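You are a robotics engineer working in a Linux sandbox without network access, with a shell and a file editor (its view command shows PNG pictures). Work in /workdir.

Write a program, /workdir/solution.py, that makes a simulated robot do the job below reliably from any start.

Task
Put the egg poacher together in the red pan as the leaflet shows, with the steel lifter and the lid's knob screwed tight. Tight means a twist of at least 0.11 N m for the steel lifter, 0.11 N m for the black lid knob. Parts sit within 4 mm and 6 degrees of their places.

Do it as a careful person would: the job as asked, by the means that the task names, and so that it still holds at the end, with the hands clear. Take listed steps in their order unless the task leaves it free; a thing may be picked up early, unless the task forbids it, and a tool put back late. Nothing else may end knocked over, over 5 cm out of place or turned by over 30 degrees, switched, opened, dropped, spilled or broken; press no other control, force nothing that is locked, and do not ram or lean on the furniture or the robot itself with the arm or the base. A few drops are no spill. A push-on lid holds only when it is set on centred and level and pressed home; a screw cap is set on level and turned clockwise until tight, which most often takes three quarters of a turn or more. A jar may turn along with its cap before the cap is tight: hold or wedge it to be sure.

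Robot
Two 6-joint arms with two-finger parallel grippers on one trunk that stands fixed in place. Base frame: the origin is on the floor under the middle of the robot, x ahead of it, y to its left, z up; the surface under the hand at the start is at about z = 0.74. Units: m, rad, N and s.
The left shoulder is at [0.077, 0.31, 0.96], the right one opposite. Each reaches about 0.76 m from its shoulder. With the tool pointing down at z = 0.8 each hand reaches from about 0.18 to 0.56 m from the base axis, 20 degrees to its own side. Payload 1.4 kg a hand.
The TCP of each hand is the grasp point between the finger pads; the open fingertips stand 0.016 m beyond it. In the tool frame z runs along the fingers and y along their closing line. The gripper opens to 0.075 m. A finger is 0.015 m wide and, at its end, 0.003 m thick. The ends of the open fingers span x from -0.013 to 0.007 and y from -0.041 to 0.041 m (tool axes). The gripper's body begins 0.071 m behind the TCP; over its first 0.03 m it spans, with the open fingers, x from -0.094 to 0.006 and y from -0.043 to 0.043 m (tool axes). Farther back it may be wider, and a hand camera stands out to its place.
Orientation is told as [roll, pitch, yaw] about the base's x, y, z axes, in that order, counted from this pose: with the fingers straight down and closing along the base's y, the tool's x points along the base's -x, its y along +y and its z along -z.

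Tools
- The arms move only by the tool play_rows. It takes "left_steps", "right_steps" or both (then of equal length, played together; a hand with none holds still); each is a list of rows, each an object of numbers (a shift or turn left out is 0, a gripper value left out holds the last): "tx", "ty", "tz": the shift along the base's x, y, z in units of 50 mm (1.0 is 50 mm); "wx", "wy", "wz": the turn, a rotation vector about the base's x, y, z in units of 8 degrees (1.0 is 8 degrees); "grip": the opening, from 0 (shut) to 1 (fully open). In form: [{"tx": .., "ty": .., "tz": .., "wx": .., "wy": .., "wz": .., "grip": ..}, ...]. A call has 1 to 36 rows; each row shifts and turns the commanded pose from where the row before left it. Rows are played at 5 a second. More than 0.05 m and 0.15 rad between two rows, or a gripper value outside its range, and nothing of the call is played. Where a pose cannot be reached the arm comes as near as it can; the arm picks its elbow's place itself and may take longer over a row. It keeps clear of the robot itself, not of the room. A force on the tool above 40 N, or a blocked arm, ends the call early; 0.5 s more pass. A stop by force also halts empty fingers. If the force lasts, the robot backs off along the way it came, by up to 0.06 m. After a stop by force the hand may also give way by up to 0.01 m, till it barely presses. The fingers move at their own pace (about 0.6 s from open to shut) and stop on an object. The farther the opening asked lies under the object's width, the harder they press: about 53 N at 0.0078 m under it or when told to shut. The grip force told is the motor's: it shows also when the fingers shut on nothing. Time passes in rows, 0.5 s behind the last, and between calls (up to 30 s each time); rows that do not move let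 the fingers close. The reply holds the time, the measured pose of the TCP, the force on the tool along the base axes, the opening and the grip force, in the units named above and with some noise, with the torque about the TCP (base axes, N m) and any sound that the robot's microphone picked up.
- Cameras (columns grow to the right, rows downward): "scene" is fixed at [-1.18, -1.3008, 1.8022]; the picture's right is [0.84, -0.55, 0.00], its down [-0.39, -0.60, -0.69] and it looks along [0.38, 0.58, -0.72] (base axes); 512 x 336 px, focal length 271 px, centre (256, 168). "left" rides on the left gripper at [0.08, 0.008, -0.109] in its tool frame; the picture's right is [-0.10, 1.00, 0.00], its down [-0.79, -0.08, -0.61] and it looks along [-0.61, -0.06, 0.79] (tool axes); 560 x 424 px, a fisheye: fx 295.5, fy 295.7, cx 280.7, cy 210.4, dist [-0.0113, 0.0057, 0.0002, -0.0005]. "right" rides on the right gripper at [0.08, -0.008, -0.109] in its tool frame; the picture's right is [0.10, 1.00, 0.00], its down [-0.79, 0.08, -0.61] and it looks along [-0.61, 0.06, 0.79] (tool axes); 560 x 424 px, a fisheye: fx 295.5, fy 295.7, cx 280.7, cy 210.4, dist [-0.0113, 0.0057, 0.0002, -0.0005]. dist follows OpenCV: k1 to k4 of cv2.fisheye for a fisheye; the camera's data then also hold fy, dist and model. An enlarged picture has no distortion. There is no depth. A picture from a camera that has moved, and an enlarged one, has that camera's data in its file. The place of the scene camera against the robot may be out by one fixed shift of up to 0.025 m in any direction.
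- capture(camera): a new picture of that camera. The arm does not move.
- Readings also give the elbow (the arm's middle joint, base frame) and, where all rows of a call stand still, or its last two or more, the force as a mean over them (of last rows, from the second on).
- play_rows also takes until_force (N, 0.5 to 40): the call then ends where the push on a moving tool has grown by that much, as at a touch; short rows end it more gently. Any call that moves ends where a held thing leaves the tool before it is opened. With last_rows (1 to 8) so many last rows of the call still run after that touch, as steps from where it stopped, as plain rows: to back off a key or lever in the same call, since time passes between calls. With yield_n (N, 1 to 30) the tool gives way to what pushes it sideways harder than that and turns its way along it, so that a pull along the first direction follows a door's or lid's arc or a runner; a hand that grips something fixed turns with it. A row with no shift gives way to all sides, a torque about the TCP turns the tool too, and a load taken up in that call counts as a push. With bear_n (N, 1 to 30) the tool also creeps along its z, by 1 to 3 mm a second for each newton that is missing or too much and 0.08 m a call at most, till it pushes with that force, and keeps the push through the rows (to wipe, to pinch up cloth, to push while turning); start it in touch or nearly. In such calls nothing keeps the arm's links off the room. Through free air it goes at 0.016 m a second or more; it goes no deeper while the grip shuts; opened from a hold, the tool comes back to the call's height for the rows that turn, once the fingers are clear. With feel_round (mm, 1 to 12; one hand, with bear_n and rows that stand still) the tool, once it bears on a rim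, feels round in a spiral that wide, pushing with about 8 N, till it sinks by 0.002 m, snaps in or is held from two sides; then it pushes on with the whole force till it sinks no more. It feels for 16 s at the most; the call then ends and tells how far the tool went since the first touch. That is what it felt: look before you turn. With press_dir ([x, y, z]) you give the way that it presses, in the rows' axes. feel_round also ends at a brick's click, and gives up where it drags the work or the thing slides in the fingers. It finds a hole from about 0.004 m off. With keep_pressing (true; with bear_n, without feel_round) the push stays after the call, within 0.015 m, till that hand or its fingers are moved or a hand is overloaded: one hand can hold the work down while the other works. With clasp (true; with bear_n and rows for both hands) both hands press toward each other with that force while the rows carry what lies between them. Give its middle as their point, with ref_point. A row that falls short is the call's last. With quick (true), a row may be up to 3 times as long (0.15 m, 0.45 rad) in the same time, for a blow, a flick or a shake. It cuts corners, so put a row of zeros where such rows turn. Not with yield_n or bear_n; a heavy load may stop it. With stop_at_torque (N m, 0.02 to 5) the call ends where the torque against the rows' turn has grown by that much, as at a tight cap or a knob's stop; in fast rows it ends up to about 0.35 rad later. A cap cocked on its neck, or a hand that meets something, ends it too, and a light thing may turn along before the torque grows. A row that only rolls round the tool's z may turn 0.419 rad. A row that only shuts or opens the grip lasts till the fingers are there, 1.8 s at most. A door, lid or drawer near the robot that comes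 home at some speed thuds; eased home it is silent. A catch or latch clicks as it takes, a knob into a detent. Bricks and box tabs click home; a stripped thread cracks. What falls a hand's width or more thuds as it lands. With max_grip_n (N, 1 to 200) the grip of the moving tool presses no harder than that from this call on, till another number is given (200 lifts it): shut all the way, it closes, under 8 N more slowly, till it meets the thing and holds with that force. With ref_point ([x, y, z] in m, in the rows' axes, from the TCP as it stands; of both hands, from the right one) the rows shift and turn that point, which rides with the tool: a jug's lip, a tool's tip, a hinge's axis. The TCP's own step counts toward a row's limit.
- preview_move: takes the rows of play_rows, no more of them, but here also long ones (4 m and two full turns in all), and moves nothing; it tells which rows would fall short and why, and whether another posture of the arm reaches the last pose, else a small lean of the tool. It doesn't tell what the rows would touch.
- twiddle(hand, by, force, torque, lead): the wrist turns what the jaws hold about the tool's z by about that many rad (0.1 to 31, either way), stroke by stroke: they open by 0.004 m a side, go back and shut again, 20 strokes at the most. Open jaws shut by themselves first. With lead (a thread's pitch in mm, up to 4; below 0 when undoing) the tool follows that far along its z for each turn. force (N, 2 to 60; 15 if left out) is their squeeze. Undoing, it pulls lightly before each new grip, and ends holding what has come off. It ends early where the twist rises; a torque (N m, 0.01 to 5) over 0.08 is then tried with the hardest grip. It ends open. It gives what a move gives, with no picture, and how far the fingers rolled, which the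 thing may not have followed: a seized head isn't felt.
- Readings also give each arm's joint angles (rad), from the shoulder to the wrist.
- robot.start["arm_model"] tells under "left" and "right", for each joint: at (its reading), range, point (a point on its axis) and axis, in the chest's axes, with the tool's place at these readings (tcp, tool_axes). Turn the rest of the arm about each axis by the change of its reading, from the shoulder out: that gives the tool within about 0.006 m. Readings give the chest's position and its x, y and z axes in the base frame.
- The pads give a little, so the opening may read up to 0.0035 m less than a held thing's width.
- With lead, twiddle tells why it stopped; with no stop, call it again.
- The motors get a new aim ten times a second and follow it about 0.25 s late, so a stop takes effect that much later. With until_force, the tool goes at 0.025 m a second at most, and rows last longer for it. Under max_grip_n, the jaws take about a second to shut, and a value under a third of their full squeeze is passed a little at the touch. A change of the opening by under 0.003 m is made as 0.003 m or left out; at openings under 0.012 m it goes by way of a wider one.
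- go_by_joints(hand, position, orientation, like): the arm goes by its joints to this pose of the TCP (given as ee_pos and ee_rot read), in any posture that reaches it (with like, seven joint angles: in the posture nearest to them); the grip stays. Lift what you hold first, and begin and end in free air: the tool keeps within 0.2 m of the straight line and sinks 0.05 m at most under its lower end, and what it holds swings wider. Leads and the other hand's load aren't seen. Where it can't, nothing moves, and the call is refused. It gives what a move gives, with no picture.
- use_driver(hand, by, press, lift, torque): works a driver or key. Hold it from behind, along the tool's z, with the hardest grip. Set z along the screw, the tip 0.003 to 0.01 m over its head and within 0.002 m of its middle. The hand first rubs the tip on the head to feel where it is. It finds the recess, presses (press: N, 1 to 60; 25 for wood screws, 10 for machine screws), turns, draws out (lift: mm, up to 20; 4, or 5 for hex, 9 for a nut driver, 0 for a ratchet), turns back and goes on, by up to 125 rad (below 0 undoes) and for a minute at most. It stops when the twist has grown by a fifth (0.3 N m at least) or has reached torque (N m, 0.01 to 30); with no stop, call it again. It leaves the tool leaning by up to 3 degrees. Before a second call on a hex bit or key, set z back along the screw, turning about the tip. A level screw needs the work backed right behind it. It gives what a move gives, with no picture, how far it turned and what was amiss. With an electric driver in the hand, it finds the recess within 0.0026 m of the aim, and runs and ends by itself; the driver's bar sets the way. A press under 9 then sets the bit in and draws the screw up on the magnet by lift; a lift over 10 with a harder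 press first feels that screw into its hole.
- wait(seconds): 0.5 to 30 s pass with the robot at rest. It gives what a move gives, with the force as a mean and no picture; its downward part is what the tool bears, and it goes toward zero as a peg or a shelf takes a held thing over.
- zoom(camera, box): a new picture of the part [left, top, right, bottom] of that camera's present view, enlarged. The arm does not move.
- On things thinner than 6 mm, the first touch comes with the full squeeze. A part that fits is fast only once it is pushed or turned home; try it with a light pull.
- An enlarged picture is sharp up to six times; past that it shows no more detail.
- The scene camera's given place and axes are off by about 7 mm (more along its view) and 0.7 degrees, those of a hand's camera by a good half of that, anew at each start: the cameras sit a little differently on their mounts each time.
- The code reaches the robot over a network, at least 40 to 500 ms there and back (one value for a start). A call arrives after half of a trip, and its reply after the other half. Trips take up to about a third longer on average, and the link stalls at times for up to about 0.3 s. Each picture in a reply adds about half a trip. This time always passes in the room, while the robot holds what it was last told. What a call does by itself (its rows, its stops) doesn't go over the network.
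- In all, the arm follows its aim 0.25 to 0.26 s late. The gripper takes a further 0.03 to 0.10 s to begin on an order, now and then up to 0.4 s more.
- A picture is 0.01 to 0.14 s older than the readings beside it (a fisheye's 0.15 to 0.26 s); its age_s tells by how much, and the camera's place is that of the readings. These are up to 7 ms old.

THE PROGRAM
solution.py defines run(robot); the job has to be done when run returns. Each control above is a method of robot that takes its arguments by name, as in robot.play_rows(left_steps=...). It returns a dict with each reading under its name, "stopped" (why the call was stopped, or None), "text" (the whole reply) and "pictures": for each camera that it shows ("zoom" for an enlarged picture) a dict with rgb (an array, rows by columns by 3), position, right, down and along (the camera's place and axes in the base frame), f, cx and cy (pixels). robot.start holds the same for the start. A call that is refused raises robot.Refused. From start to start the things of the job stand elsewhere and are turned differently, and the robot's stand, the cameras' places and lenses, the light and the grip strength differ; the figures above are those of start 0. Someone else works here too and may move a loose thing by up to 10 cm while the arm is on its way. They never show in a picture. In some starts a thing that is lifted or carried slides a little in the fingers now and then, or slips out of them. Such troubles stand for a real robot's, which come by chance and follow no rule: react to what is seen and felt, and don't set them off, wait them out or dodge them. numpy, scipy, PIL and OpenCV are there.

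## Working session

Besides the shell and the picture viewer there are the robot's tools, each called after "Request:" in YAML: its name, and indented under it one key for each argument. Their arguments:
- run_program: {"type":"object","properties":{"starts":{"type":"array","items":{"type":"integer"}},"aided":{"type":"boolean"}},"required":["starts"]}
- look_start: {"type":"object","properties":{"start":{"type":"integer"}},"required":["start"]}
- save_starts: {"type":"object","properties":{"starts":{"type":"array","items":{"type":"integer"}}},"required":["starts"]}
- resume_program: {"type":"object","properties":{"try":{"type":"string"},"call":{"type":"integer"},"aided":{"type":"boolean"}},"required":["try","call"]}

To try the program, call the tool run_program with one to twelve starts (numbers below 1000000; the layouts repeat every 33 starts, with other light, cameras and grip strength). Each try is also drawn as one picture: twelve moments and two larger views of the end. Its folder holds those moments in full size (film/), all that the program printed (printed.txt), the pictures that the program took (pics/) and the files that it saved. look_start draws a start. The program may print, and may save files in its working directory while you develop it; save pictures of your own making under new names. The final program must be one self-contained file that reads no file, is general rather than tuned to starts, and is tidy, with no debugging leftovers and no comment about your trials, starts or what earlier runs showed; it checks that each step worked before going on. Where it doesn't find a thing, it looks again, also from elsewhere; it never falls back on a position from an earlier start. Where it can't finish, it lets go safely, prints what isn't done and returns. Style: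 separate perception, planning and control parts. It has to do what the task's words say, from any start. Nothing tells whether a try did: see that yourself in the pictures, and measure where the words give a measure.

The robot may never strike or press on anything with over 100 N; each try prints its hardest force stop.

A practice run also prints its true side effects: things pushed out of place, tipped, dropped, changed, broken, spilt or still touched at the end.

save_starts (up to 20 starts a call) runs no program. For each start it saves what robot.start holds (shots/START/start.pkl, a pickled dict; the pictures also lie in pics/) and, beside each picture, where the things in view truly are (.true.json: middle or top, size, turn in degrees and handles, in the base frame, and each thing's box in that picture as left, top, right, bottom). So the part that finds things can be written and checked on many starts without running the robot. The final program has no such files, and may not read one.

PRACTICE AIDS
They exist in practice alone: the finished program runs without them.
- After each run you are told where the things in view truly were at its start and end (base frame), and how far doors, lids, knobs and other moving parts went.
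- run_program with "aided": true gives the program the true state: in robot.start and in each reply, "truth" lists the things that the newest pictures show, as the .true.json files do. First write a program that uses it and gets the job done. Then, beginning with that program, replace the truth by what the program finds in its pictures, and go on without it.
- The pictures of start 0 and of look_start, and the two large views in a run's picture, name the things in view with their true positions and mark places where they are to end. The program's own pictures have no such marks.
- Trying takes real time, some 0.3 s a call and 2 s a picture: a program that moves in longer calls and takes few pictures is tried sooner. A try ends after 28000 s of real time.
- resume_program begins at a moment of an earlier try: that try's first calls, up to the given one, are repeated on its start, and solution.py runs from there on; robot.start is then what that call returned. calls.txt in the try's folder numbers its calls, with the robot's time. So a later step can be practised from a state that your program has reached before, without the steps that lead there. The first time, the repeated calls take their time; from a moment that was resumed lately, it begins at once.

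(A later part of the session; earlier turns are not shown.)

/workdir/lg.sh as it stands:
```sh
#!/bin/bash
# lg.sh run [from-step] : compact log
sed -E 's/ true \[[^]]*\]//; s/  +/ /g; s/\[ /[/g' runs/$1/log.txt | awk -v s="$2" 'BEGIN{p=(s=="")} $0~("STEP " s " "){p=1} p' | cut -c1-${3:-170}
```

```bash
cd /workdir && ./lg.sh 033_start27 2 | head -40; cat src/f_plan.py
```

```text
[98 172s] STEP 2 set the steel lifter on its stud m0 cpu 84 mem 545
[98 172s] PICK steel lifter [0.634, 0.259, 0.752] y-106 t81 cost 40.0
 #37 fit steel lifter s0.71 moved [0. 0.1 -0.1 0. -0. -0. ] y-106.0 t81.5 y-180 t81 err [-3.5 3.4 -0.1]
 #38 refind steel lifter s0.72 [0.634, 0.262, 0.752] y-106 t82 y-180 t81 err [-3.5 3.4 -0.1]
 #39 fit steel lifter s0.65 moved [-0.2 -0.2 0.4 -0.1 0. 0.1] y-105.9 t81.4 y-180 t81 err [-3.7 3.3 0.4]
 approached [0.3 -0.1 0.3 0.1 0.1 -0. ] F [-0.7 0.1 -0.9]
 #40 held steel lifter s0.74 moved [-0.9 -2.7 0.2 0.1 -0. 0. ] y-110.1 t81.3 y179 t81 err [-3.5 1.3 2.1]
 picked left grip0 pitch -70 w 0.0224 F [0.5 0.3 -0.7] q [-0.05 1.1 0.92 0.84 -0.16 -1.39]
 placing stop [0.419, 0.675, 0.752] tilt 90 q [0.87 1.01 1.17 0.74 0.27 0.97]
[118 202s] STOPPED stopped in row 12 (left hand): the held thing left the tool; the commanded pose is now the measured one
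Mishap: stopped in row 12 (left hand): the held thing left the tool; the commanded pose is now the measured one.
[118 202s] STEP 3 set the steel lifter on its stud m1 cpu 87 mem 545
 search steel lifter s0.50 [0.567, 0.499, 0.768] y-168 t70 7 cpu 110
 refit pan 5 0.75
 refit glass lid 5 0.68
 refit cup 5 0.71
 refit cup 5 0.69
 refit cup 5 0.75
 refit cup 4 0.62
 refit lid knob 5 0.71
 look_at steel lifter left [0.556, 0.503, 0.852] q [0.42 0.83 1.2 0.61 0.19 0.41]
 #64 refind steel lifter s0.29 [0.567, 0.499, 0.768] y-168 t70 y-1 t81 err [-101.2 175.7 16.1]
 look_at steel lifter left [0.589, 0.317, 0.895] q [0.03 0.75 1.17 0.69 0.02 0.08]
 #65 fit steel lifter s0.66 moved [0.3 -0. -0.2 -0. 0. -0. ] y-123.5 t80.8 y-1 t81 err [-2.6 -1.6 -0.1]
 #66 refind steel lifter s0.67 [0.665, 0.321, 0.752] y-123 t81 y-1 t81 err [-2.6 -1.6 -0.1]
[168 306s] PICK steel lifter [0.665, 0.321, 0.752] y-123 t81 cost inf
Mishap: there is no way to take the steel lifter.
[168 306s] STEP 4 set the steel lifter on its stud m2 cpu 116 mem 545
 refit pan 5 0.66
 refit glass lid 5 0.68
 refit cup 5 0.64
 refit cup 5 0.69
 refit cup 5 0.72
 refit cup 4 0.64
 refit lid knob 5 0.76
 refit steel lifter 5 0.32
 search steel lifter s0.58 [0.66, 0.317, 0.759] y145 t61 7 cpu 150
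 look_at steel lifter left [0.577, 0.323, 0.911] q [0.05 0.68 1.23 0.7 0.03 0.09]
 #90 fit steel lifter s0.67 moved [-0.6 0.1 0.5 0.1 -0. 0.1] y-167.6 t80.9 y-1 t81 err [-3.2 -2.2 -0.5]
 #91 refind steel lifter s0.67 [0.665, 0.321, 0.751] y-168 t81 y-1 t81 err [-3.2 -2.2 -0.5]


# ======================================================================================
# Planning
# ======================================================================================

def finger_points(opening):
    """Points on the lower part of both fingers, in the tool frame."""
    points = []
    for z in np.r_[16:-9:-4, -9:-41:-7.7]:
        near, far, thick = (np.interp(-z, -FINGER[:, 0], FINGER[:, k]) for k in (1, 2, 3))
        across = np.linspace(near, far, 5 if z > -10 else 8)
        points.append(lattice(across, np.outer((1, -1), opening / 2 / MM + np.array([0, thick])).ravel(), (z,)))
    return np.vstack(points) * MM


def body_points(opening):
    """Points on the rest of the hand: the fingers' heels, the body, the camera and the wrist."""
    wide = max(45, opening / 2 / MM + 25)
    blocks = (((-46, -wide, -54), (8, wide, -42)), ((-94, -wide, -100), (9, wide, -54)),
              ((-94, -68, -170), (9, 68, -100)), ((10, -20, -135), (90, 20, -102)), ((90, -20, -135), (102, 20, -116)), ((-90, -45, -215), (2, 45, -170)))
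    return np.vstack([Block(low, high, 20).surface(22 * MM) for low, high in blocks])


class Relief:
    """How high things stand over each cell of the map."""

    def __init__(self, heights):
        self.heights, self._widened = heights.astype(np.float32), {}

    def clearance(self, poses, points, margin):
        """For each pose, how far its points stay above everything that lies within a margin of them."""
        if margin not in self._widened:
            size = 1 + 2 * round(margin / MAP_STEP)
            disc = cv2.getStructuringElement(cv2.MORPH_ELLIPSE, (size + 2, size + 2))[1:-1, 1:-1]
            self._widened[margin] = cv2.dilate(self.heights, disc.copy())
        gaps, points = [np.zeros(0)], np.float32(np.c_[points, np.ones(len(points))].T)
        cells = np.float32((poses[:, :2] - MAP[0, 0, :2, None] * np.eye(4)[3]) / MAP_STEP)
        for k in range(0, len(poses), 500):
            rows, columns, z = (np.float32(part[k:k + 500]) @ points for part in (cells[:, 0], cells[:, 1], poses[:, 2]))
            below = cv2.remap(self._widened[margin], columns, rows, cv2.INTER_NEAREST, borderMode=cv2.BORDER_REPLICATE)
            gaps.append((z - below).min(-1))
        return np.concatenate(gaps)


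def strain(q):
    """A cost for joint angles that are awkward for the arm."""
    return 25 * (np.clip(q[:, 2], 1.2, 2.4) - q[:, 2]) ** 2 + q[:, 4] ** 2 + 0.3 * q[:, 5] ** 2


def route(model, heights, start, goal, points):
    """Joint angles that take the tool from the angles start to the pose goal, as low as is safe for its points."""
    relief, end = Relief(np.maximum(heights, TABLE_Z + 0.05)), model.nearest_joints(goal, 0.75)
    line = model.tool(np.linspace(start, end, 30))
    for altitude in np.arange(TABLE_Z, 1.12, 0.01):
        across = model.nearest_joints(raised(line, np.maximum(altitude - line[:, 2, 3], 0)), 0.75)
        if relief.clearance(model.tool(across), points, 20 * MM).min() > 15 * MM:
            return np.r_[np.linspace(start, across[0], 8), across, np.linspace(across[-1], end, 8)]
    raise Mishap("there is no free way for the hand")


def plan_view(world, thing, models, lenses, random):
    """The side and the tool pose from which a hand's camera has a good view of the whole of a thing."""
    points, relief, options = transform(thing.pose, 1.1 * thing.shape.sparse[::5]), Relief(world.heights()), []
    yaw, pitch, distance, row = lattice(np.arange(-120, 121, 15) * DEG, np.arange(-20, 51, 10) * DEG,
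                                        (0.2, 0.25, 0.3, 0.35), (-0.4, -0.25, -0.1)).T
    for side, lens in lenses.items():
        model, turns = models[side], tool_pose(0 * Z, yaw, pitch)
        cameras = turns @ model.mount
        sight = np.einsum("nij,nj->ni", cameras[:, :3, :3], unit(Z + np.outer(row, Y)))
        tools = shift(thing.centre - sight * distance[:, None] - place_of(cameras)) @ turns
        q, shown = model.joints(tools), lens.sees(transform(lens.tool @ inverse(tools), points)).mean(1)
        cost = 15 * np.sqrt(1 - shown) + 8 * distance + 6 * (np.arccos(-sight[:, 2]) - 20 * DEG) ** 2 + strain(q) \
            + 0.4 * random.random(len(q))
        hand = np.r_[finger_points(FULL_OPENING), body_points(FULL_OPENING)]
        cost[(leeway(q) < 0.1) | (q[:, 2] < 0.8) | (tools[:, 0, 3] < 0.22)
             | (relief.clearance(tools, hand, 20 * MM) < 30 * MM)] = np.inf
        options.append((cost.min(), side, tools[cost.argmin()]))
    cost, side, tool = min(options, key=lambda option: option[0])
    if not np.isfinite(cost):
        raise Mishap(f"no camera gets near the {thing.shape.name}")
    return side, tool


# ---- Grasps --------------------------------------------------------------------------

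def tips_at(r, z):
    """The pads' place, for each pitch, that keeps the fingertips at a height."""
    return lambda pitch: np.outer(z + 5 * np.cos(pitch) + 7.4 * abs(np.sin(pitch)), Z) + r * X


def pads_at(z):
    return lambda pitch: np.outer(np.full(len(pitch), z), Z)


class Grip:
    """A way to hold a part, given in mm and degrees, with its tool poses in the part's frame.

    The poses have a row for each pitch and a column for each turn about the part's axis.
    A roll of 90 closes the fingers along that axis.
    """

    def __init__(self, pads, width, opening, force, pitches, turns=range(0, 360, 15), roll=0, cost=0.0):
        self.width, self.opening, self.force, self.cost = width * MM, opening * MM, force, cost
        pitches, turns = np.array(pitches)[:, None] * DEG, np.array(turns) * DEG
        self.poses = shift(pads(pitches)[:, None] * MM) @ spin(Z, turns) @ spin(X, roll * DEG) @ tool_pose(0 * Z, 0, pitches)
        self.fingers, self.body = finger_points(self.opening), body_points(self.opening)

    def holds(self, opening):
        return abs(opening - self.width) < 2.5 * MM + 0.12 * self.width


ANY_PITCH, FROM_ABOVE, FROM_BELOW = range(-180, 180, 5), range(-30, 51, 5), np.r_[-180:-115:5, 120:180:5]
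GRIPS = {
    PLATE: [Grip(tips_at(0, 4.1), 4.5, 22, 200, FROM_ABOVE)],
    LID: [Grip(tips_at(0, 31), 4.5, 22, 200, FROM_ABOVE)],
    LIFTER: [Grip(pads_at(25), 22.5, 38, 40, ANY_PITCH),
             Grip(pads_at(8), 16.5, 31, 40, FROM_BELOW, cost=2),
             Grip(pads_at(17), 32.5, 47, 30, [0], range(0, 360, 5), roll=90, cost=2)],
    KNOB: [Grip(pads_at(27), 38, 55, 40, ANY_PITCH),
           Grip(pads_at(8), 22, 35, 40, FROM_BELOW, cost=1),
           Grip(pads_at(17), 32.5, 53, 30, [0], range(0, 360, 5), roll=90, cost=4)],
    CUP: [Grip(tips_at(25.5, 32.5), 15, 27, 20, FROM_ABOVE, turns=(0, 180)),
          Grip(pads_at(28), 63, 75, 10, range(-180, 180, 5), range(0, 360, 10), cost=8),
          Grip(pads_at(12), 49, 75, 10, FROM_BELOW, cost=8)],
}
HOVER = 35 * MM
STROKE_STEP = 5 * DEG


def backed_off(tools, distance):
    """The tool poses moved upward without a shift along the fingers' closing line."""
    closing = tools[..., :3, 1]
    return shift(distance * unit(Z - closing * closing[..., 2:])) @ tools


def upright_frame(shape, pose):
    """The pose, for a round part turned about its axis so that its y lies level."""
    axis = axis_of(pose)
    return pose if shape.period else shift(place_of(pose)) @ spin(Z, heading(axis)) @ spin(Y, tilt(pose))


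class Rater:
    """Rates tool poses by how easily an arm reaches them and by how much room the hand has there."""

    def __init__(self, heights, models):
        beside_trunk = (abs(MAP[..., 1]) < 0.4) * np.select([MAP[..., 0] < 0.12, MAP[..., 0] < 0.15], [1.1, 0.86])
        self.relief, self.models = Relief(np.maximum(heights, beside_trunk)), models

    def rate(self, side, grip, tools):
        """The cost of each of an array of tool poses; infinite where it can't be used."""
        costs = np.full(tools.shape[:-2], np.inf)
        index = np.argwhere((tools[..., 2, 2] < -np.cos(56 * DEG)) & (abs(tools[..., 2, 1]) < np.sin(32 * DEG)))
        q = self.models[side].joints(tools[tuple(index.T)])
        reached = (leeway(q) > 0.1) & (q[:, 2] > 0.68)
        index, q = index[reached], q[reached]
        poses = tools[tuple(index.T)]
        cost = strain(q) + grip.cost + 4 * (1 + poses[:, 2, 2]) + 8 * poses[:, 2, 1] ** 2
        hover = backed_off(poses, HOVER)
        q = self.models[side].joints(hover)
        cost[(leeway(q) < 0.07) | (q[:, 2] < 0.55)] = np.inf
        for at, points, margin, gap, penalty in (
                (poses, grip.fingers, 2, 1, np.inf), (poses, grip.body, 12, 3, np.inf), (hover, grip.fingers, 4, 1, np.inf),
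                (poses, grip.fingers, 4, 1, 3), (poses, grip.fingers, 8, 1, 1), (poses, grip.body, 20, 10, 1.5)):
            left = np.flatnonzero(np.isfinite(cost))
            cost[left[self.relief.clearance(at[left], points, margin * MM) < gap * MM]] += penalty
        costs[tuple(index.T)] = cost
        return costs


# ---- From where a part lies to where it belongs --------------------------------------

@dataclass(eq=False)
class Place:
    """Where a part can be set down: on a base, relative to that, or else on the table."""
    local: np.ndarray
    hover: float = 15 * MM  # how far above it the part is still free of everything
    base: Thing = None
    cost: float = 0.0
    fall: float = 0.0  # how far above it the part is let go
    thread: float = 0.0  # how far down the part is screwed from there

    @property
    def pose(self):
        return self.local if self.base is None else levelled(self.base.pose) @ self.local

    @property
    def release(self):
        return raised(self.pose, self.fall)


HOP = 12  # the cost of picking a part up once more
LENIENCE = np.r_[[0 * Z], circle(around(4)) + Z] * 1.2 * MM  # a part in the hand may go where it all but fits


def stopovers(world, thing, random):
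    """Random places on free, flat ground, at which a part can be left to take it again otherwise."""
    shape, ground = thing.shape, world.ground()
    flat = (cv2.morphologyEx(ground, cv2.MORPH_GRADIENT, np.ones((3, 3))) < 3 * MM) & erode(world.table, 21)
    free = (world.heights(thing) - ground < 3 * MM) & ~world.cloth & ~world.rack
    flat, free = (ndimage.distance_transform_edt(mask, MAP_STEP) for mask in (flat, free))
    near = np.minimum(*(length((MAP - base)[..., :2]) for base in ARM_BASE.values())) < 0.55
    cells = np.argwhere((flat > 0.7 * shape.radius + 15 * MM) & (free > shape.radius + 15 * MM) & near)
    places = []
    for i, j in random.permutation(cells)[:{PLATE: 60, LID: 120}.get(shape, 240)]:
        lean = 0 if random.random() < 0.6 or len(shape.tilts) == 1 else shape.tilts[1]
        pose = shape.resting(MAP[i, j] + ground[i, j] * Z, spin(Z, random.uniform(0, 2 * np.pi)) @ spin(Y, lean))
        places.append(Place(pose, cost=2 * apart(pose, thing.pose) + 3 * (lean > 0) + 3 * np.exp(-30 * (free[i, j] - shape.radius))))
    return places


class Planner:
    """Chooses the grasps and stopovers that bring a part to one of its goals at the least cost."""

    def __init__(self, world, thing, goals, models, random, whim=0.0):
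        self.world, self.thing, self.shape, self.goals = world, thing, thing.shape, goals
        self.random, self.whim = random.integers(1 << 30), whim
        self.rater = Rater(world.heights(thing), models)
        self.places = goals + stopovers(world, thing, random)
        self.releases = np.array([place.release for place in self.places])
        self.ways = list(itertools.product(SIDES, GRIPS[thing.shape]))
        at = {way: self._pooled(self._place_costs(*way, way[1].poses)) for way in self.ways}
        self.rest = np.array([place.cost if place in goals else np.inf for place in self.places])
        for _ in range(5):
            self.onward = {way: (at[way] + self.rest[:, None, None]).min(0) for way in self.ways}
            from_there = np.min([(at[way] + self.onward[way]).min((1, 2)) for way in self.ways], 0)
            self.rest[len(goals):] = (HOP + from_there + [place.cost for place in self.places])[len(goals):]

    def _pooled(self, costs):
        """For a round part, the turn about its axis is free each time."""
        return costs if self.shape.period else costs.min(-1, keepdims=True)

    def _place_costs(self, side, grip, grasps):
        costs = self.rater.rate(side, grip, self.releases[:, None, None] @ grasps)
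        if self.shape in (LIFTER, KNOB):
            pitch = np.arctan2(-grasps[..., 2, 0], -grasps[..., 2, 2])
            costs[:len(self.goals)] += np.where(abs(pitch - 13 * DEG) < 26 * DEG, 8 * (pitch - 20 * DEG) ** 2, np.inf)
        return costs

    def grasp(self, heights=None):
        """The best way to pick the part up: its cost, the side, the grip and the tool pose in the part's frame.

        With heights, it is for surroundings that are changed so.
        """
        pose, rater = self.thing.pose, self.rater if heights is None else Rater(heights, self.rater.models)
        frame, options, random = upright_frame(self.shape, pose), [], np.random.default_rng(self.random)
        sunk = np.clip(-Relief(self.world.ground()).clearance(frame[None], self.shape.sparse, 0)[0], 0, 3 * MM)
        skews = (0, 10, -10, 20, -20) if self.shape in (LIFTER, KNOB) and np.sin(tilt(pose)) > 0.9 else (0,)
        for (side, grip), skew in itertools.product(self.ways, skews):
            pads = shift(place_of(frame @ grip.poses @ shift(PAD)))
            tools = pads @ spin(Z, skew * DEG) @ inverse(pads) @ frame @ grip.poses
            costs = rater.rate(side, grip, raised(tools, sunk)) + self.onward[side, grip] + (skew / 5) ** 2
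            costs += self.whim * (random.random() + random.random(costs.shape[1]))
            best = np.unravel_index(costs.argmin(), costs.shape)
            options.append((costs[best], side, grip, inverse(pose) @ tools[best]))
        return min(options, key=lambda option: option[0])

    def placing(self, side, grip, held, aside=False):
        """The best place for the part as it sits in the hand, or the best stopover, and the tool pose there."""
        grasps = spin(Z, around(1 if self.shape.period else 36)[None]) @ inverse(held)
        if not self.shape.period:
            grasps = spin(Z, -heading(inverse(held)[:3, 1]) + np.pi / 2) @ grasps
        costs = self._place_costs(side, grip, shift(LENIENCE)[:, None] @ grasps).min(1)
        costs += np.minimum(self.rest, 1000)[:, None]
        costs[:len(self.goals) * aside] = np.inf
        if not np.isfinite(costs.min(initial=np.inf)):
            raise Mishap(f"there is no place for the {self.shape.name} as it is held")
        place, turn = np.unravel_index(costs.argmin(), costs.shape)
        return self.places[place], self.releases[place] @ grasps[0, turn]


def plan_strokes(world, screw, models):
    """The side and the tool poses, in the screw's frame, of the best clockwise stroke on its head."""
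    grip, rater, options = GRIPS[screw.shape][0], Rater(world.heights(screw), models), []
    pitches, turns = np.arange(0, 41, 5) * DEG, np.arange(0, 2 * np.pi - 1e-6, STROKE_STEP)
    grasps = tool_pose(place_of(grip.poses[0, 0] @ shift(PAD)), turns, pitches[:, None])
    for side in SIDES:
        costs = rater.rate(side, grip, shift(place_of(screw.pose)) @ grasps)
        for count in range(7, 30, 2):
            worst = ndimage.maximum_filter1d(costs, count, mode="wrap") + 120 / count
            pitch, turn = np.unravel_index(worst.argmin(), worst.shape)
            options.append((worst[pitch, turn], side, grasps[pitch, (turn + count // 2 - np.arange(count)) % len(turns)]))
    cost, side, stroke = min(options, key=lambda option: option[0])
    if not np.isfinite(cost):
        raise Mishap(f"no hand can turn the {screw.shape.name}")
    return side, stroke


def overhung(thing, pan):
    """Whether a part lies so close under the rim or a handle of a pan that it can't be lifted straight up."""
    points = transform(pan, PAN.cloud[length(PAN.cloud[:, :2]) > 90 * MM])
    relief = Relief(piled(np.zeros(MAP.shape[:2]), points))
    return not thing.shape.large and relief.clearance(thing.pose[None], thing.shape.sparse, 4 * MM)[0] < -20 * MM


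def plan_slide(planner, handle, slid):
    """How to slide the pan by a handle so that a part beside it can be taken: the cost, side, grasp and shift.

    Together with the shift by which it has been slid so far, the pan stays near its place.
    It may push small parts along, but nothing else.
    """
    world, models, grip = planner.world, planner.rater.models, GRIPS[handle.shape][0]
    here, there = Rater(world.heights(handle), models), Rater(world.heights(planner.thing, *world.assembly), models)
    firm = Relief(world.heights(*world.assembly, *world.cups, world.lifter, world.knob))
    tools, options = handle.pose @ grip.poses, [(np.inf, None, None, None)]
    for step in 30 * MM * circle(heading(world.pan.centre - planner.thing.centre) + np.arange(-90, 91, 15) * DEG):
        pan = shift(step) @ world.pan.pose
        gaps = [relief.clearance(pan[None], PAN.sparse, 4 * MM)[0] for relief in (firm, there.relief)]
        if length(slid + step) < 32 * MM and gaps[0] > -4 * MM and not overhung(planner.thing, pan):
            after = planner.grasp(piled(there.relief.heights, transform(pan, PAN.cloud)))[0] + 30 * (gaps[1] < -4 * MM)
            for side in SIDES:
                costs = here.rate(side, grip, tools) + there.rate(side, grip, shift(step) @ tools) + after
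                options.append((costs.min(), side, grip.poses.reshape(-1, 4, 4)[costs.argmin()], step))
    return min(options, key=lambda option: option[0])


def seats(world, thing):
    """The places where a part belongs. The screwed parts stop short of them, where their threads begin."""
    if thing is world.plate:
        turns = yaw_of(world.pan.pose) + around(4) - yaw_of(thing.pose)
        return [Place(shift(LEDGE * Z) @ spin(Z, a), 36 * MM, world.pan, abs(wrap(turn))) for a, turn in zip(around(4), turns)]
    if thing is world.lifter:
        return [Place(shift((PLATE_TOP + 7 * MM) * Z), 13 * MM, world.plate, thread=7 * MM)]
    if thing is world.lid:
        return [Place(shift((RIM - LID_LIP) * Z), 18 * MM, world.pan)]
    if thing is world.knob:
        return [Place(shift((LID_TOP + 3 * MM) * Z), 17 * MM, world.lid, thread=3 * MM)]
    places = [Place(shift(hole + (PLATE_TOP - FLANGE) * Z) @ spin(Z, heading(hole)), 35 * MM - fall, world.plate, cost, fall)
              for hole in HOLES for cost, fall in ((0, 0), (4, 9 * MM))]
    taken = [cup.pose for cup in world.cups if cup in world.assembly and cup is not thing]
    return [place for place in places if all(apart(place.pose, pose) > 0.02 for pose in taken)]


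def awkward_first(world, cup, models):
    """The holes that a cup held by its tab can hardly reach, if there are any: they need their neighbours empty."""
    places, rater, grip = seats(world, cup), Rater(world.heights(cup), models), GRIPS[CUP][0]
    easy = [p for p in places if min(rater.rate(side, grip, p.release @ grip.poses).min() for side in SIDES) < 9]
    return [p for p in places if all(apart(p.pose, other.pose) > 0.02 for other in easy)] or places
```

```bash
cd /workdir && cat src/b_parts.py src/g_control.py
```

```text
# ---- The hand ------------------------------------------------------------------------

# A finger's sections along the tool's z, in mm: z, its two edges in x, and its thickness.
FINGER = np.array([(16, 7.7, -7.3, 1.8), (-9, 7.7, -24, 6), (-40, 7.7, -46, 18),
                   (-55, 7.7, -92, 25), (-71, 7.7, -94, 25)])


def hand_hulls(opening):
    """Convex bodies that cover what the hand's own camera sees of it, in the tool frame."""
    hulls = [lattice((-94, -40, 9), (-45, 0, 45), (-64, -100)) * MM,
             lattice((-72, -40, -12), (-32, 0, 32), (-90, -170)) * MM]
    for sign, k in itertools.product((1, -1), range(len(FINGER) - 1)):
        corners = [lattice((near, far), (0, thick), (z,)) for z, near, far, thick in FINGER[k:k + 2]]
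        hulls.append((np.vstack(corners) * MM + [0, opening / 2, 0]) * [1, sign, 1])
    return hulls


# ---- Shapes, all given in mm ---------------------------------------------------------

SHARP, ROUND, UNSEEN = 2, 1, 0  # how a corner of a profile shows in a picture


def spaced(a, b, spacing):
    """Evenly spaced points between a and b."""
    count = max(1, round(length(b - a) / spacing))
    return a + (np.arange(count)[:, None] + 0.5) / count * (b - a)


class Lathe:
    """A solid of revolution about z; its profile of (r, z, kind) runs counterclockwise."""

    def __init__(self, profile, spacing, pose=np.eye(4)):
        self.pose, self.spacing = pose, spacing * MM
        self.corners, self.kinds = np.array(profile)[:, :2] * MM, np.array(profile)[:, 2]
        self.normals = unit(np.diff(self.corners, axis=0))[:, ::-1] * [1, -1]
        self.levels = (self.normals * self.corners[1:]).sum(1)
        rings = [(k, a) for k, (r, _) in enumerate(self.corners) if self.kinds[k] != UNSEEN
                 for a in around(int(max(12, 2 * np.pi * r / self.spacing)))]
        self.ring, self.ring_angle = np.array([k for k, _ in rings], int), np.array([a for _, a in rings])

    def edges(self, eye):
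        """The creases and the silhouette for an eye: points and the directions of the edges there."""
        outward = circle(self.ring_angle)
        points = [outward * self.corners[self.ring, :1] + Z * self.corners[self.ring, 1:]]
        facing = np.c_[outward @ eye, np.full(len(outward), eye[2])] @ self.normals.T > self.levels
        before, after = (facing[np.arange(len(facing)), np.clip(self.ring - k, 0, len(self.levels) - 1)] for k in (1, 0))
        shown = (before != after) | (self.kinds[self.ring] == SHARP) & before
        points, tangents = [points[0][shown]], [np.cross(Z, outward[shown])]
        for k, (normal, level) in enumerate(zip(self.normals, self.levels)):
            reach = normal[0] * length(eye[:2])
            if reach > abs(level - normal[1] * eye[2]) and length(self.corners[k + 1] - self.corners[k]) > 2 * MM:
                for side in circle(heading(eye) + np.array([-1, 1]) * np.arccos((level - normal[1] * eye[2]) / reach)):
                    a, b = self.corners[k:k + 2] @ np.array([side, Z])
                    points.append(spaced(a, b, self.spacing))
                    tangents.append(np.tile(unit(b - a), (len(points[-1]), 1)))
        return np.vstack(points), np.vstack(tangents)

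    def hides(self, points, eye):
        """Whether the solid stands between each point and the eye."""
        ray, (across, up) = unit(eye - points), self.normals.T
        rest, slope = self.levels - up * points[:, 2:], up * ray[:, 2:]
        a = across ** 2 * (ray[:, :2] ** 2).sum(1, keepdims=True) - slope ** 2 + 1e-12
        b = across ** 2 * (ray[:, :2] * points[:, :2]).sum(1, keepdims=True) + rest * slope
        c = across ** 2 * (points[:, :2] ** 2).sum(1, keepdims=True) - rest ** 2
        distance = (np.multiply.outer([-1, 1], np.sqrt(np.maximum(b * b - a * c, 0))) - b) / a
        hit = points[:, None] + distance[..., None] * ray[:, None]
        hit = np.stack([length(hit[..., :2]), hit[..., 2]], -1)
        on_face = length(hit - self.corners[1:]) + length(hit - self.corners[:-1]) \
            < length(np.diff(self.corners, axis=0)) + 1e-6
        return (on_face & (distance > 1.5 * MM)).any((0, 2))

    def surface(self, spacing):
        profile = np.vstack([np.r_[[a], spaced(a, b, spacing)] for a, b in zip(self.corners, self.corners[1:])])
        return np.vstack([r * circle(around(int(2 * np.pi * r / spacing) + 3)) + z * Z for r, z in profile])


class Block:
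    """A box between two corners; its edges are left out so far from their ends."""

    def __init__(self, low, high, spacing, rounding=0.0, pose=np.eye(4)):
        self.low, self.high, self.pose = np.array(low) * MM, np.array(high) * MM, pose
        corners = lattice(*zip(self.low, self.high))
        lines = [(a, b, unit(b - a) * rounding * MM) for a, b in itertools.combinations(corners, 2)
                 if (a != b).sum() == 1 and length(b - a) > 2 * rounding * MM]
        points = [spaced(a + inset, b - inset, spacing * MM) for a, b, inset in lines]
        self.points = np.vstack(points)
        self.tangents = np.repeat([unit(b - a) for a, b, _ in lines], [len(p) for p in points], axis=0)

    def edges(self, eye):
        return self.points, self.tangents

    def hides(self, points, eye):
        ray = unit(eye - points) + 1e-9
        bounds = np.array([self.low - points, self.high - points]) / ray
        return bounds.max(0).min(1) > np.maximum(bounds.min(0).max(1), 0) + 0.5 * MM

    def surface(self, spacing):
        axes = [np.linspace(a, b, int((b - a) / spacing) + 2) for a, b in zip(self.low, self.high)]
        return np.vstack([lattice(*[axis[[0, -1]] if i == k else axis for i, axis in enumerate(axes)])
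                          for k in range(3)])


def rod(a, b, radius, spacing):
    a, b = np.array(a) * MM, np.array(b) * MM
    pose = shift(a) @ spin(Z, heading(b - a)) @ spin(Y, np.pi / 2)
    return Lathe([(0, 0, UNSEEN), (radius, 0, UNSEEN), (radius, length(b - a) / MM, UNSEEN)], spacing, pose)


class Shape:
    """A thing's shape as a set of solids. Its origin is the middle of its underside.

    Its marks are the solids that show how it is turned about z. It looks the same after a turn
    by its period (0 for any turn), and can lie at rest with the given tilts. Its sheets have no
    edges of their own, and its glass hides nothing.
    """

    def __init__(self, name, solids, marks=(), period=0, tilts=(0,), weight=0.0, sheets=(), glass=()):
        self.name, self.solids, self.marks = name, [*solids, *marks], marks
        self.sheets, self.glass, self.weight = sheets, glass, weight
        self.period, self.tilts = period * DEG, np.array(tilts) * DEG
        rough = self.surface(6 * MM)
        self.middle = (rough.max(0) + rough.min(0)) / 2
        self.radius = length(rough - self.middle).max()
        self.large = self.radius > 0.06

    def cloud(self):
        return self.surface(1.4 * MM)

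    def sparse(self):
        return self.surface(self.radius / 12)

    def resting(self, spot, turn):
        """The pose with a given turn whose middle is over a spot and whose lowest point is as high as that."""
        centred = turn @ shift(-self.middle)
        return shift(spot - transform(centred, self.sparse)[..., 2:].min(-2) * Z) @ centred

    def centre(self, pose):
        return place_of(pose @ shift(self.middle))

    def surface(self, spacing):
        solids = (*self.solids, *self.sheets, *self.glass)
        return np.vstack([transform(solid.pose, solid.surface(spacing)) for solid in solids])

    def may_hide(self, pose, centre, radius, eye):
        """Whether the thing comes near the eye's line of sight to a ball."""
        ray, own = centre - eye, self.centre(pose) - eye
        return length(own - np.clip(own @ ray / (ray @ ray), 0, 1) * ray) < self.radius + radius

    def hides(self, pose, points, eye, own=False):
        hidden = np.zeros(len(points), bool)
        for solid in self.solids if own else (*self.solids, *self.sheets):
            local = transform(inverse(pose @ solid.pose), np.r_[points, [eye]])
            hidden |= solid.hides(local[:-1], local[-1])
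        return hidden

    def outline(self, pose, eye, marks_only=False):
        """The edges that an eye sees of the thing at a pose: points and directions."""
        points, tangents = [], []
        for solid in self.marks if marks_only else self.solids:
            whole = pose @ solid.pose
            own_points, own_tangents = solid.edges(transform(inverse(whole), eye[None])[0])
            points.append(transform(whole, own_points))
            tangents.append(own_tangents @ whole[:3, :3].T)
        points, tangents = np.vstack(points), np.vstack(tangents)
        shown = ~self.hides(pose, points, eye, own=True)
        return points[shown], tangents[shown]




# ======================================================================================
# Control
# ======================================================================================

ROW_KEYS = ("tx", "ty", "tz", "wx", "wy", "wz")
ROW_UNITS = np.repeat([0.05, 8 * DEG], 3)
ROWS_IN_A_CALL = 36


class Hand:
    """One arm with its gripper and camera, told where the tool is truly to go."""

    def __init__(self, robot, side):
        self.robot, self.side, self.reply = robot, side, robot.start
        picture = robot.start["pictures"][side]
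        self.model = ArmModel(side, inverse(self.read_pose) @ given_pose(picture))
        self.lens = View(picture, self.model, self.opening)
        self.push = 0.0  # the upward force that the arm is set to exert

    def reading(self, name):
        return np.array(self.reply[f"{self.side}_{name}"], float)

    @property
    def read_pose(self):
        turn = Rotation.from_euler("xyz", self.reading("ee_rot")).as_rotvec()
        return shift(self.reading("ee_pos")) @ rotate(turn) @ TOOL_DOWN

    @property
    def q(self):
        return joints_for(self.side, self.read_pose)

    @property
    def pose(self):
        return self.model.tool(self.q)

    @property
    def opening(self):
        return float(self.reading("grip_width"))

    @property
    def force(self):
        """The force on the tool beyond the one that it is set to bear."""
        return self.reading("ft_force") + self.push * Z

    def ask(self, control, **arguments):
        try:
            return control(**arguments)
        except self.robot.Refused as refusal:
            raise Mishap(f"the robot refused a call: {refusal}") from refusal

    def play(self, rows, **options):
        """Plays rows; False if the torque asked for ended them. Any other early end is a mishap."""
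        self.reply = self.ask(self.robot.play_rows, **{f"{self.side}_steps": rows}, **options)
        stopped = self.reply["stopped"]
        if stopped:
            self.push = 0.0
        if stopped and not ("stop_at_torque" in options and "torque grew" in stopped):
            raise Mishap(stopped)
        return not stopped

    def step(self, steps, opening=None, rest=1, **options):
        """Takes steps of the pose, a row for each, and rests for some rows."""
        rows = [dict(zip(ROW_KEYS, row)) for row in (np.reshape(steps, (-1, 6)) / ROW_UNITS).tolist()] + [{}] * rest
        if opening is not None:
            rows[0] = dict(rows[0], grip=opening / FULL_OPENING)
        return all(self.play(rows[k:k + ROWS_IN_A_CALL], **options) for k in range(0, len(rows), ROWS_IN_A_CALL))

    def _aims(self, q, push):
        return forward(self.side, q + give(self.side, q, push * Z))

    def follow(self, path, pace=0.04, **options):
        """Goes along a finely divided path of joint angles, easing in and out; pace is the longest row."""
        aims = self._aims(path, self.push)
        steps = difference(aims[1:], aims[:-1])
        effort = np.maximum(length(steps[:, :3]) / pace, length(steps[:, 3:]) / min(0.13, 8 * pace))
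        progress = np.r_[0, np.cumsum(effort + 1e-9)]
        count = int(progress[-1]) + 3
        speeds = np.minimum(np.minimum(np.arange(count), np.arange(count)[::-1]) + 1, 3)
        marks = np.r_[0, np.cumsum(speeds)] / speeds.sum() * progress[-1]
        aims = self._aims(np.stack([np.interp(marks, progress, joint) for joint in path.T], -1), self.push)
        return self.step(difference(aims[1:], aims[:-1]), **options)

    def glide(self, pose, pace=0.008, **options):
        """Goes to a pose in a straight line, or as near as the arm easily reaches."""
        line = nudged(self.pose, np.linspace(0, difference(pose, self.pose), 20))
        self.follow(np.r_[[self.q], self.model.nearest_joints(line[1:], 0.55)], pace, **options)

    def settle(self, pose, within=0.5 * MM):
        """Makes up for friction and sag till the tool rests at the pose, or bears on something."""
        for _ in range(8):
            miss = difference(pose, self.pose)
            level, height, turn = length(miss[:2]) > within, abs(miss[2]) > 2 * within, length(miss[3:]) > 0.6 * DEG
            if not (level or height or turn) or length(self.force) > 4.5:
                break
            self.step([np.clip(miss * np.repeat([level, height, turn], [2, 1, 3]), -0.02, 0.02)])

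    def approach(self, poses, within=0.5 * MM):
        """Goes from pose to pose, and comes to rest exactly at each."""
        for pose in poses:
            self.glide(pose)
            self.settle(pose, within)

    def drag(self, pose):
        """Goes to a pose against friction, and takes the strain off the soft arm there."""
        lag = np.zeros(6)
        for _ in range(3):
            self.glide(pose, pace=0.004, rest=2)
            lag += difference(pose, self.pose)
        self.step([-lag / 3] * 3, rest=2)

    def touch_down(self, pose):
        """Lowers what is held to a pose and leaves its weight there; returns how far above the pose it rests."""
        self.glide(pose, pace=0.003)
        self.bear(-1.5)
        height = self.pose[2, 3] - pose[2, 3]
        self.bear(0.0)
        return height

    def bear(self, push):
        """Sets the soft arm to exert an upward force, with none sideways: to carry a weight or, below zero, to press."""
        change = difference(self._aims(self.q, push), self._aims(self.q, self.push))
        count = int(abs(push - self.push) / 3) + 1
        if push != self.push:
            self.push = push
            self.step([change / count] * count)

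    def open_to(self, opening):
        self.play([{"grip": min(1.0, opening / FULL_OPENING)}])

    def squeeze(self, force):
        self.play([{"grip": 0.0}, {}, {}], max_grip_n=force)

    def capture(self):
        reply = self.ask(self.robot.capture, camera=self.side)
        return View(reply["pictures"][self.side], self.model, self.opening)

    def zoom_on(self, centre, radius):
        """An enlarged picture of a ball."""
        camera = self.pose @ self.model.mount
        size = np.array(self.lens.rgb.shape[1::-1])
        half = np.clip(self.lens.f * radius / length(centre - place_of(camera)), 47, size[1] // 2)
        middle = np.clip(self.lens.project(centre, camera), half, size - half)
        box = [int(edge) for edge in np.r_[middle - half, middle + half]]
        reply = self.ask(self.robot.zoom, camera=self.side, box=box)
        return View(reply["pictures"]["zoom"], self.model, self.opening)
```

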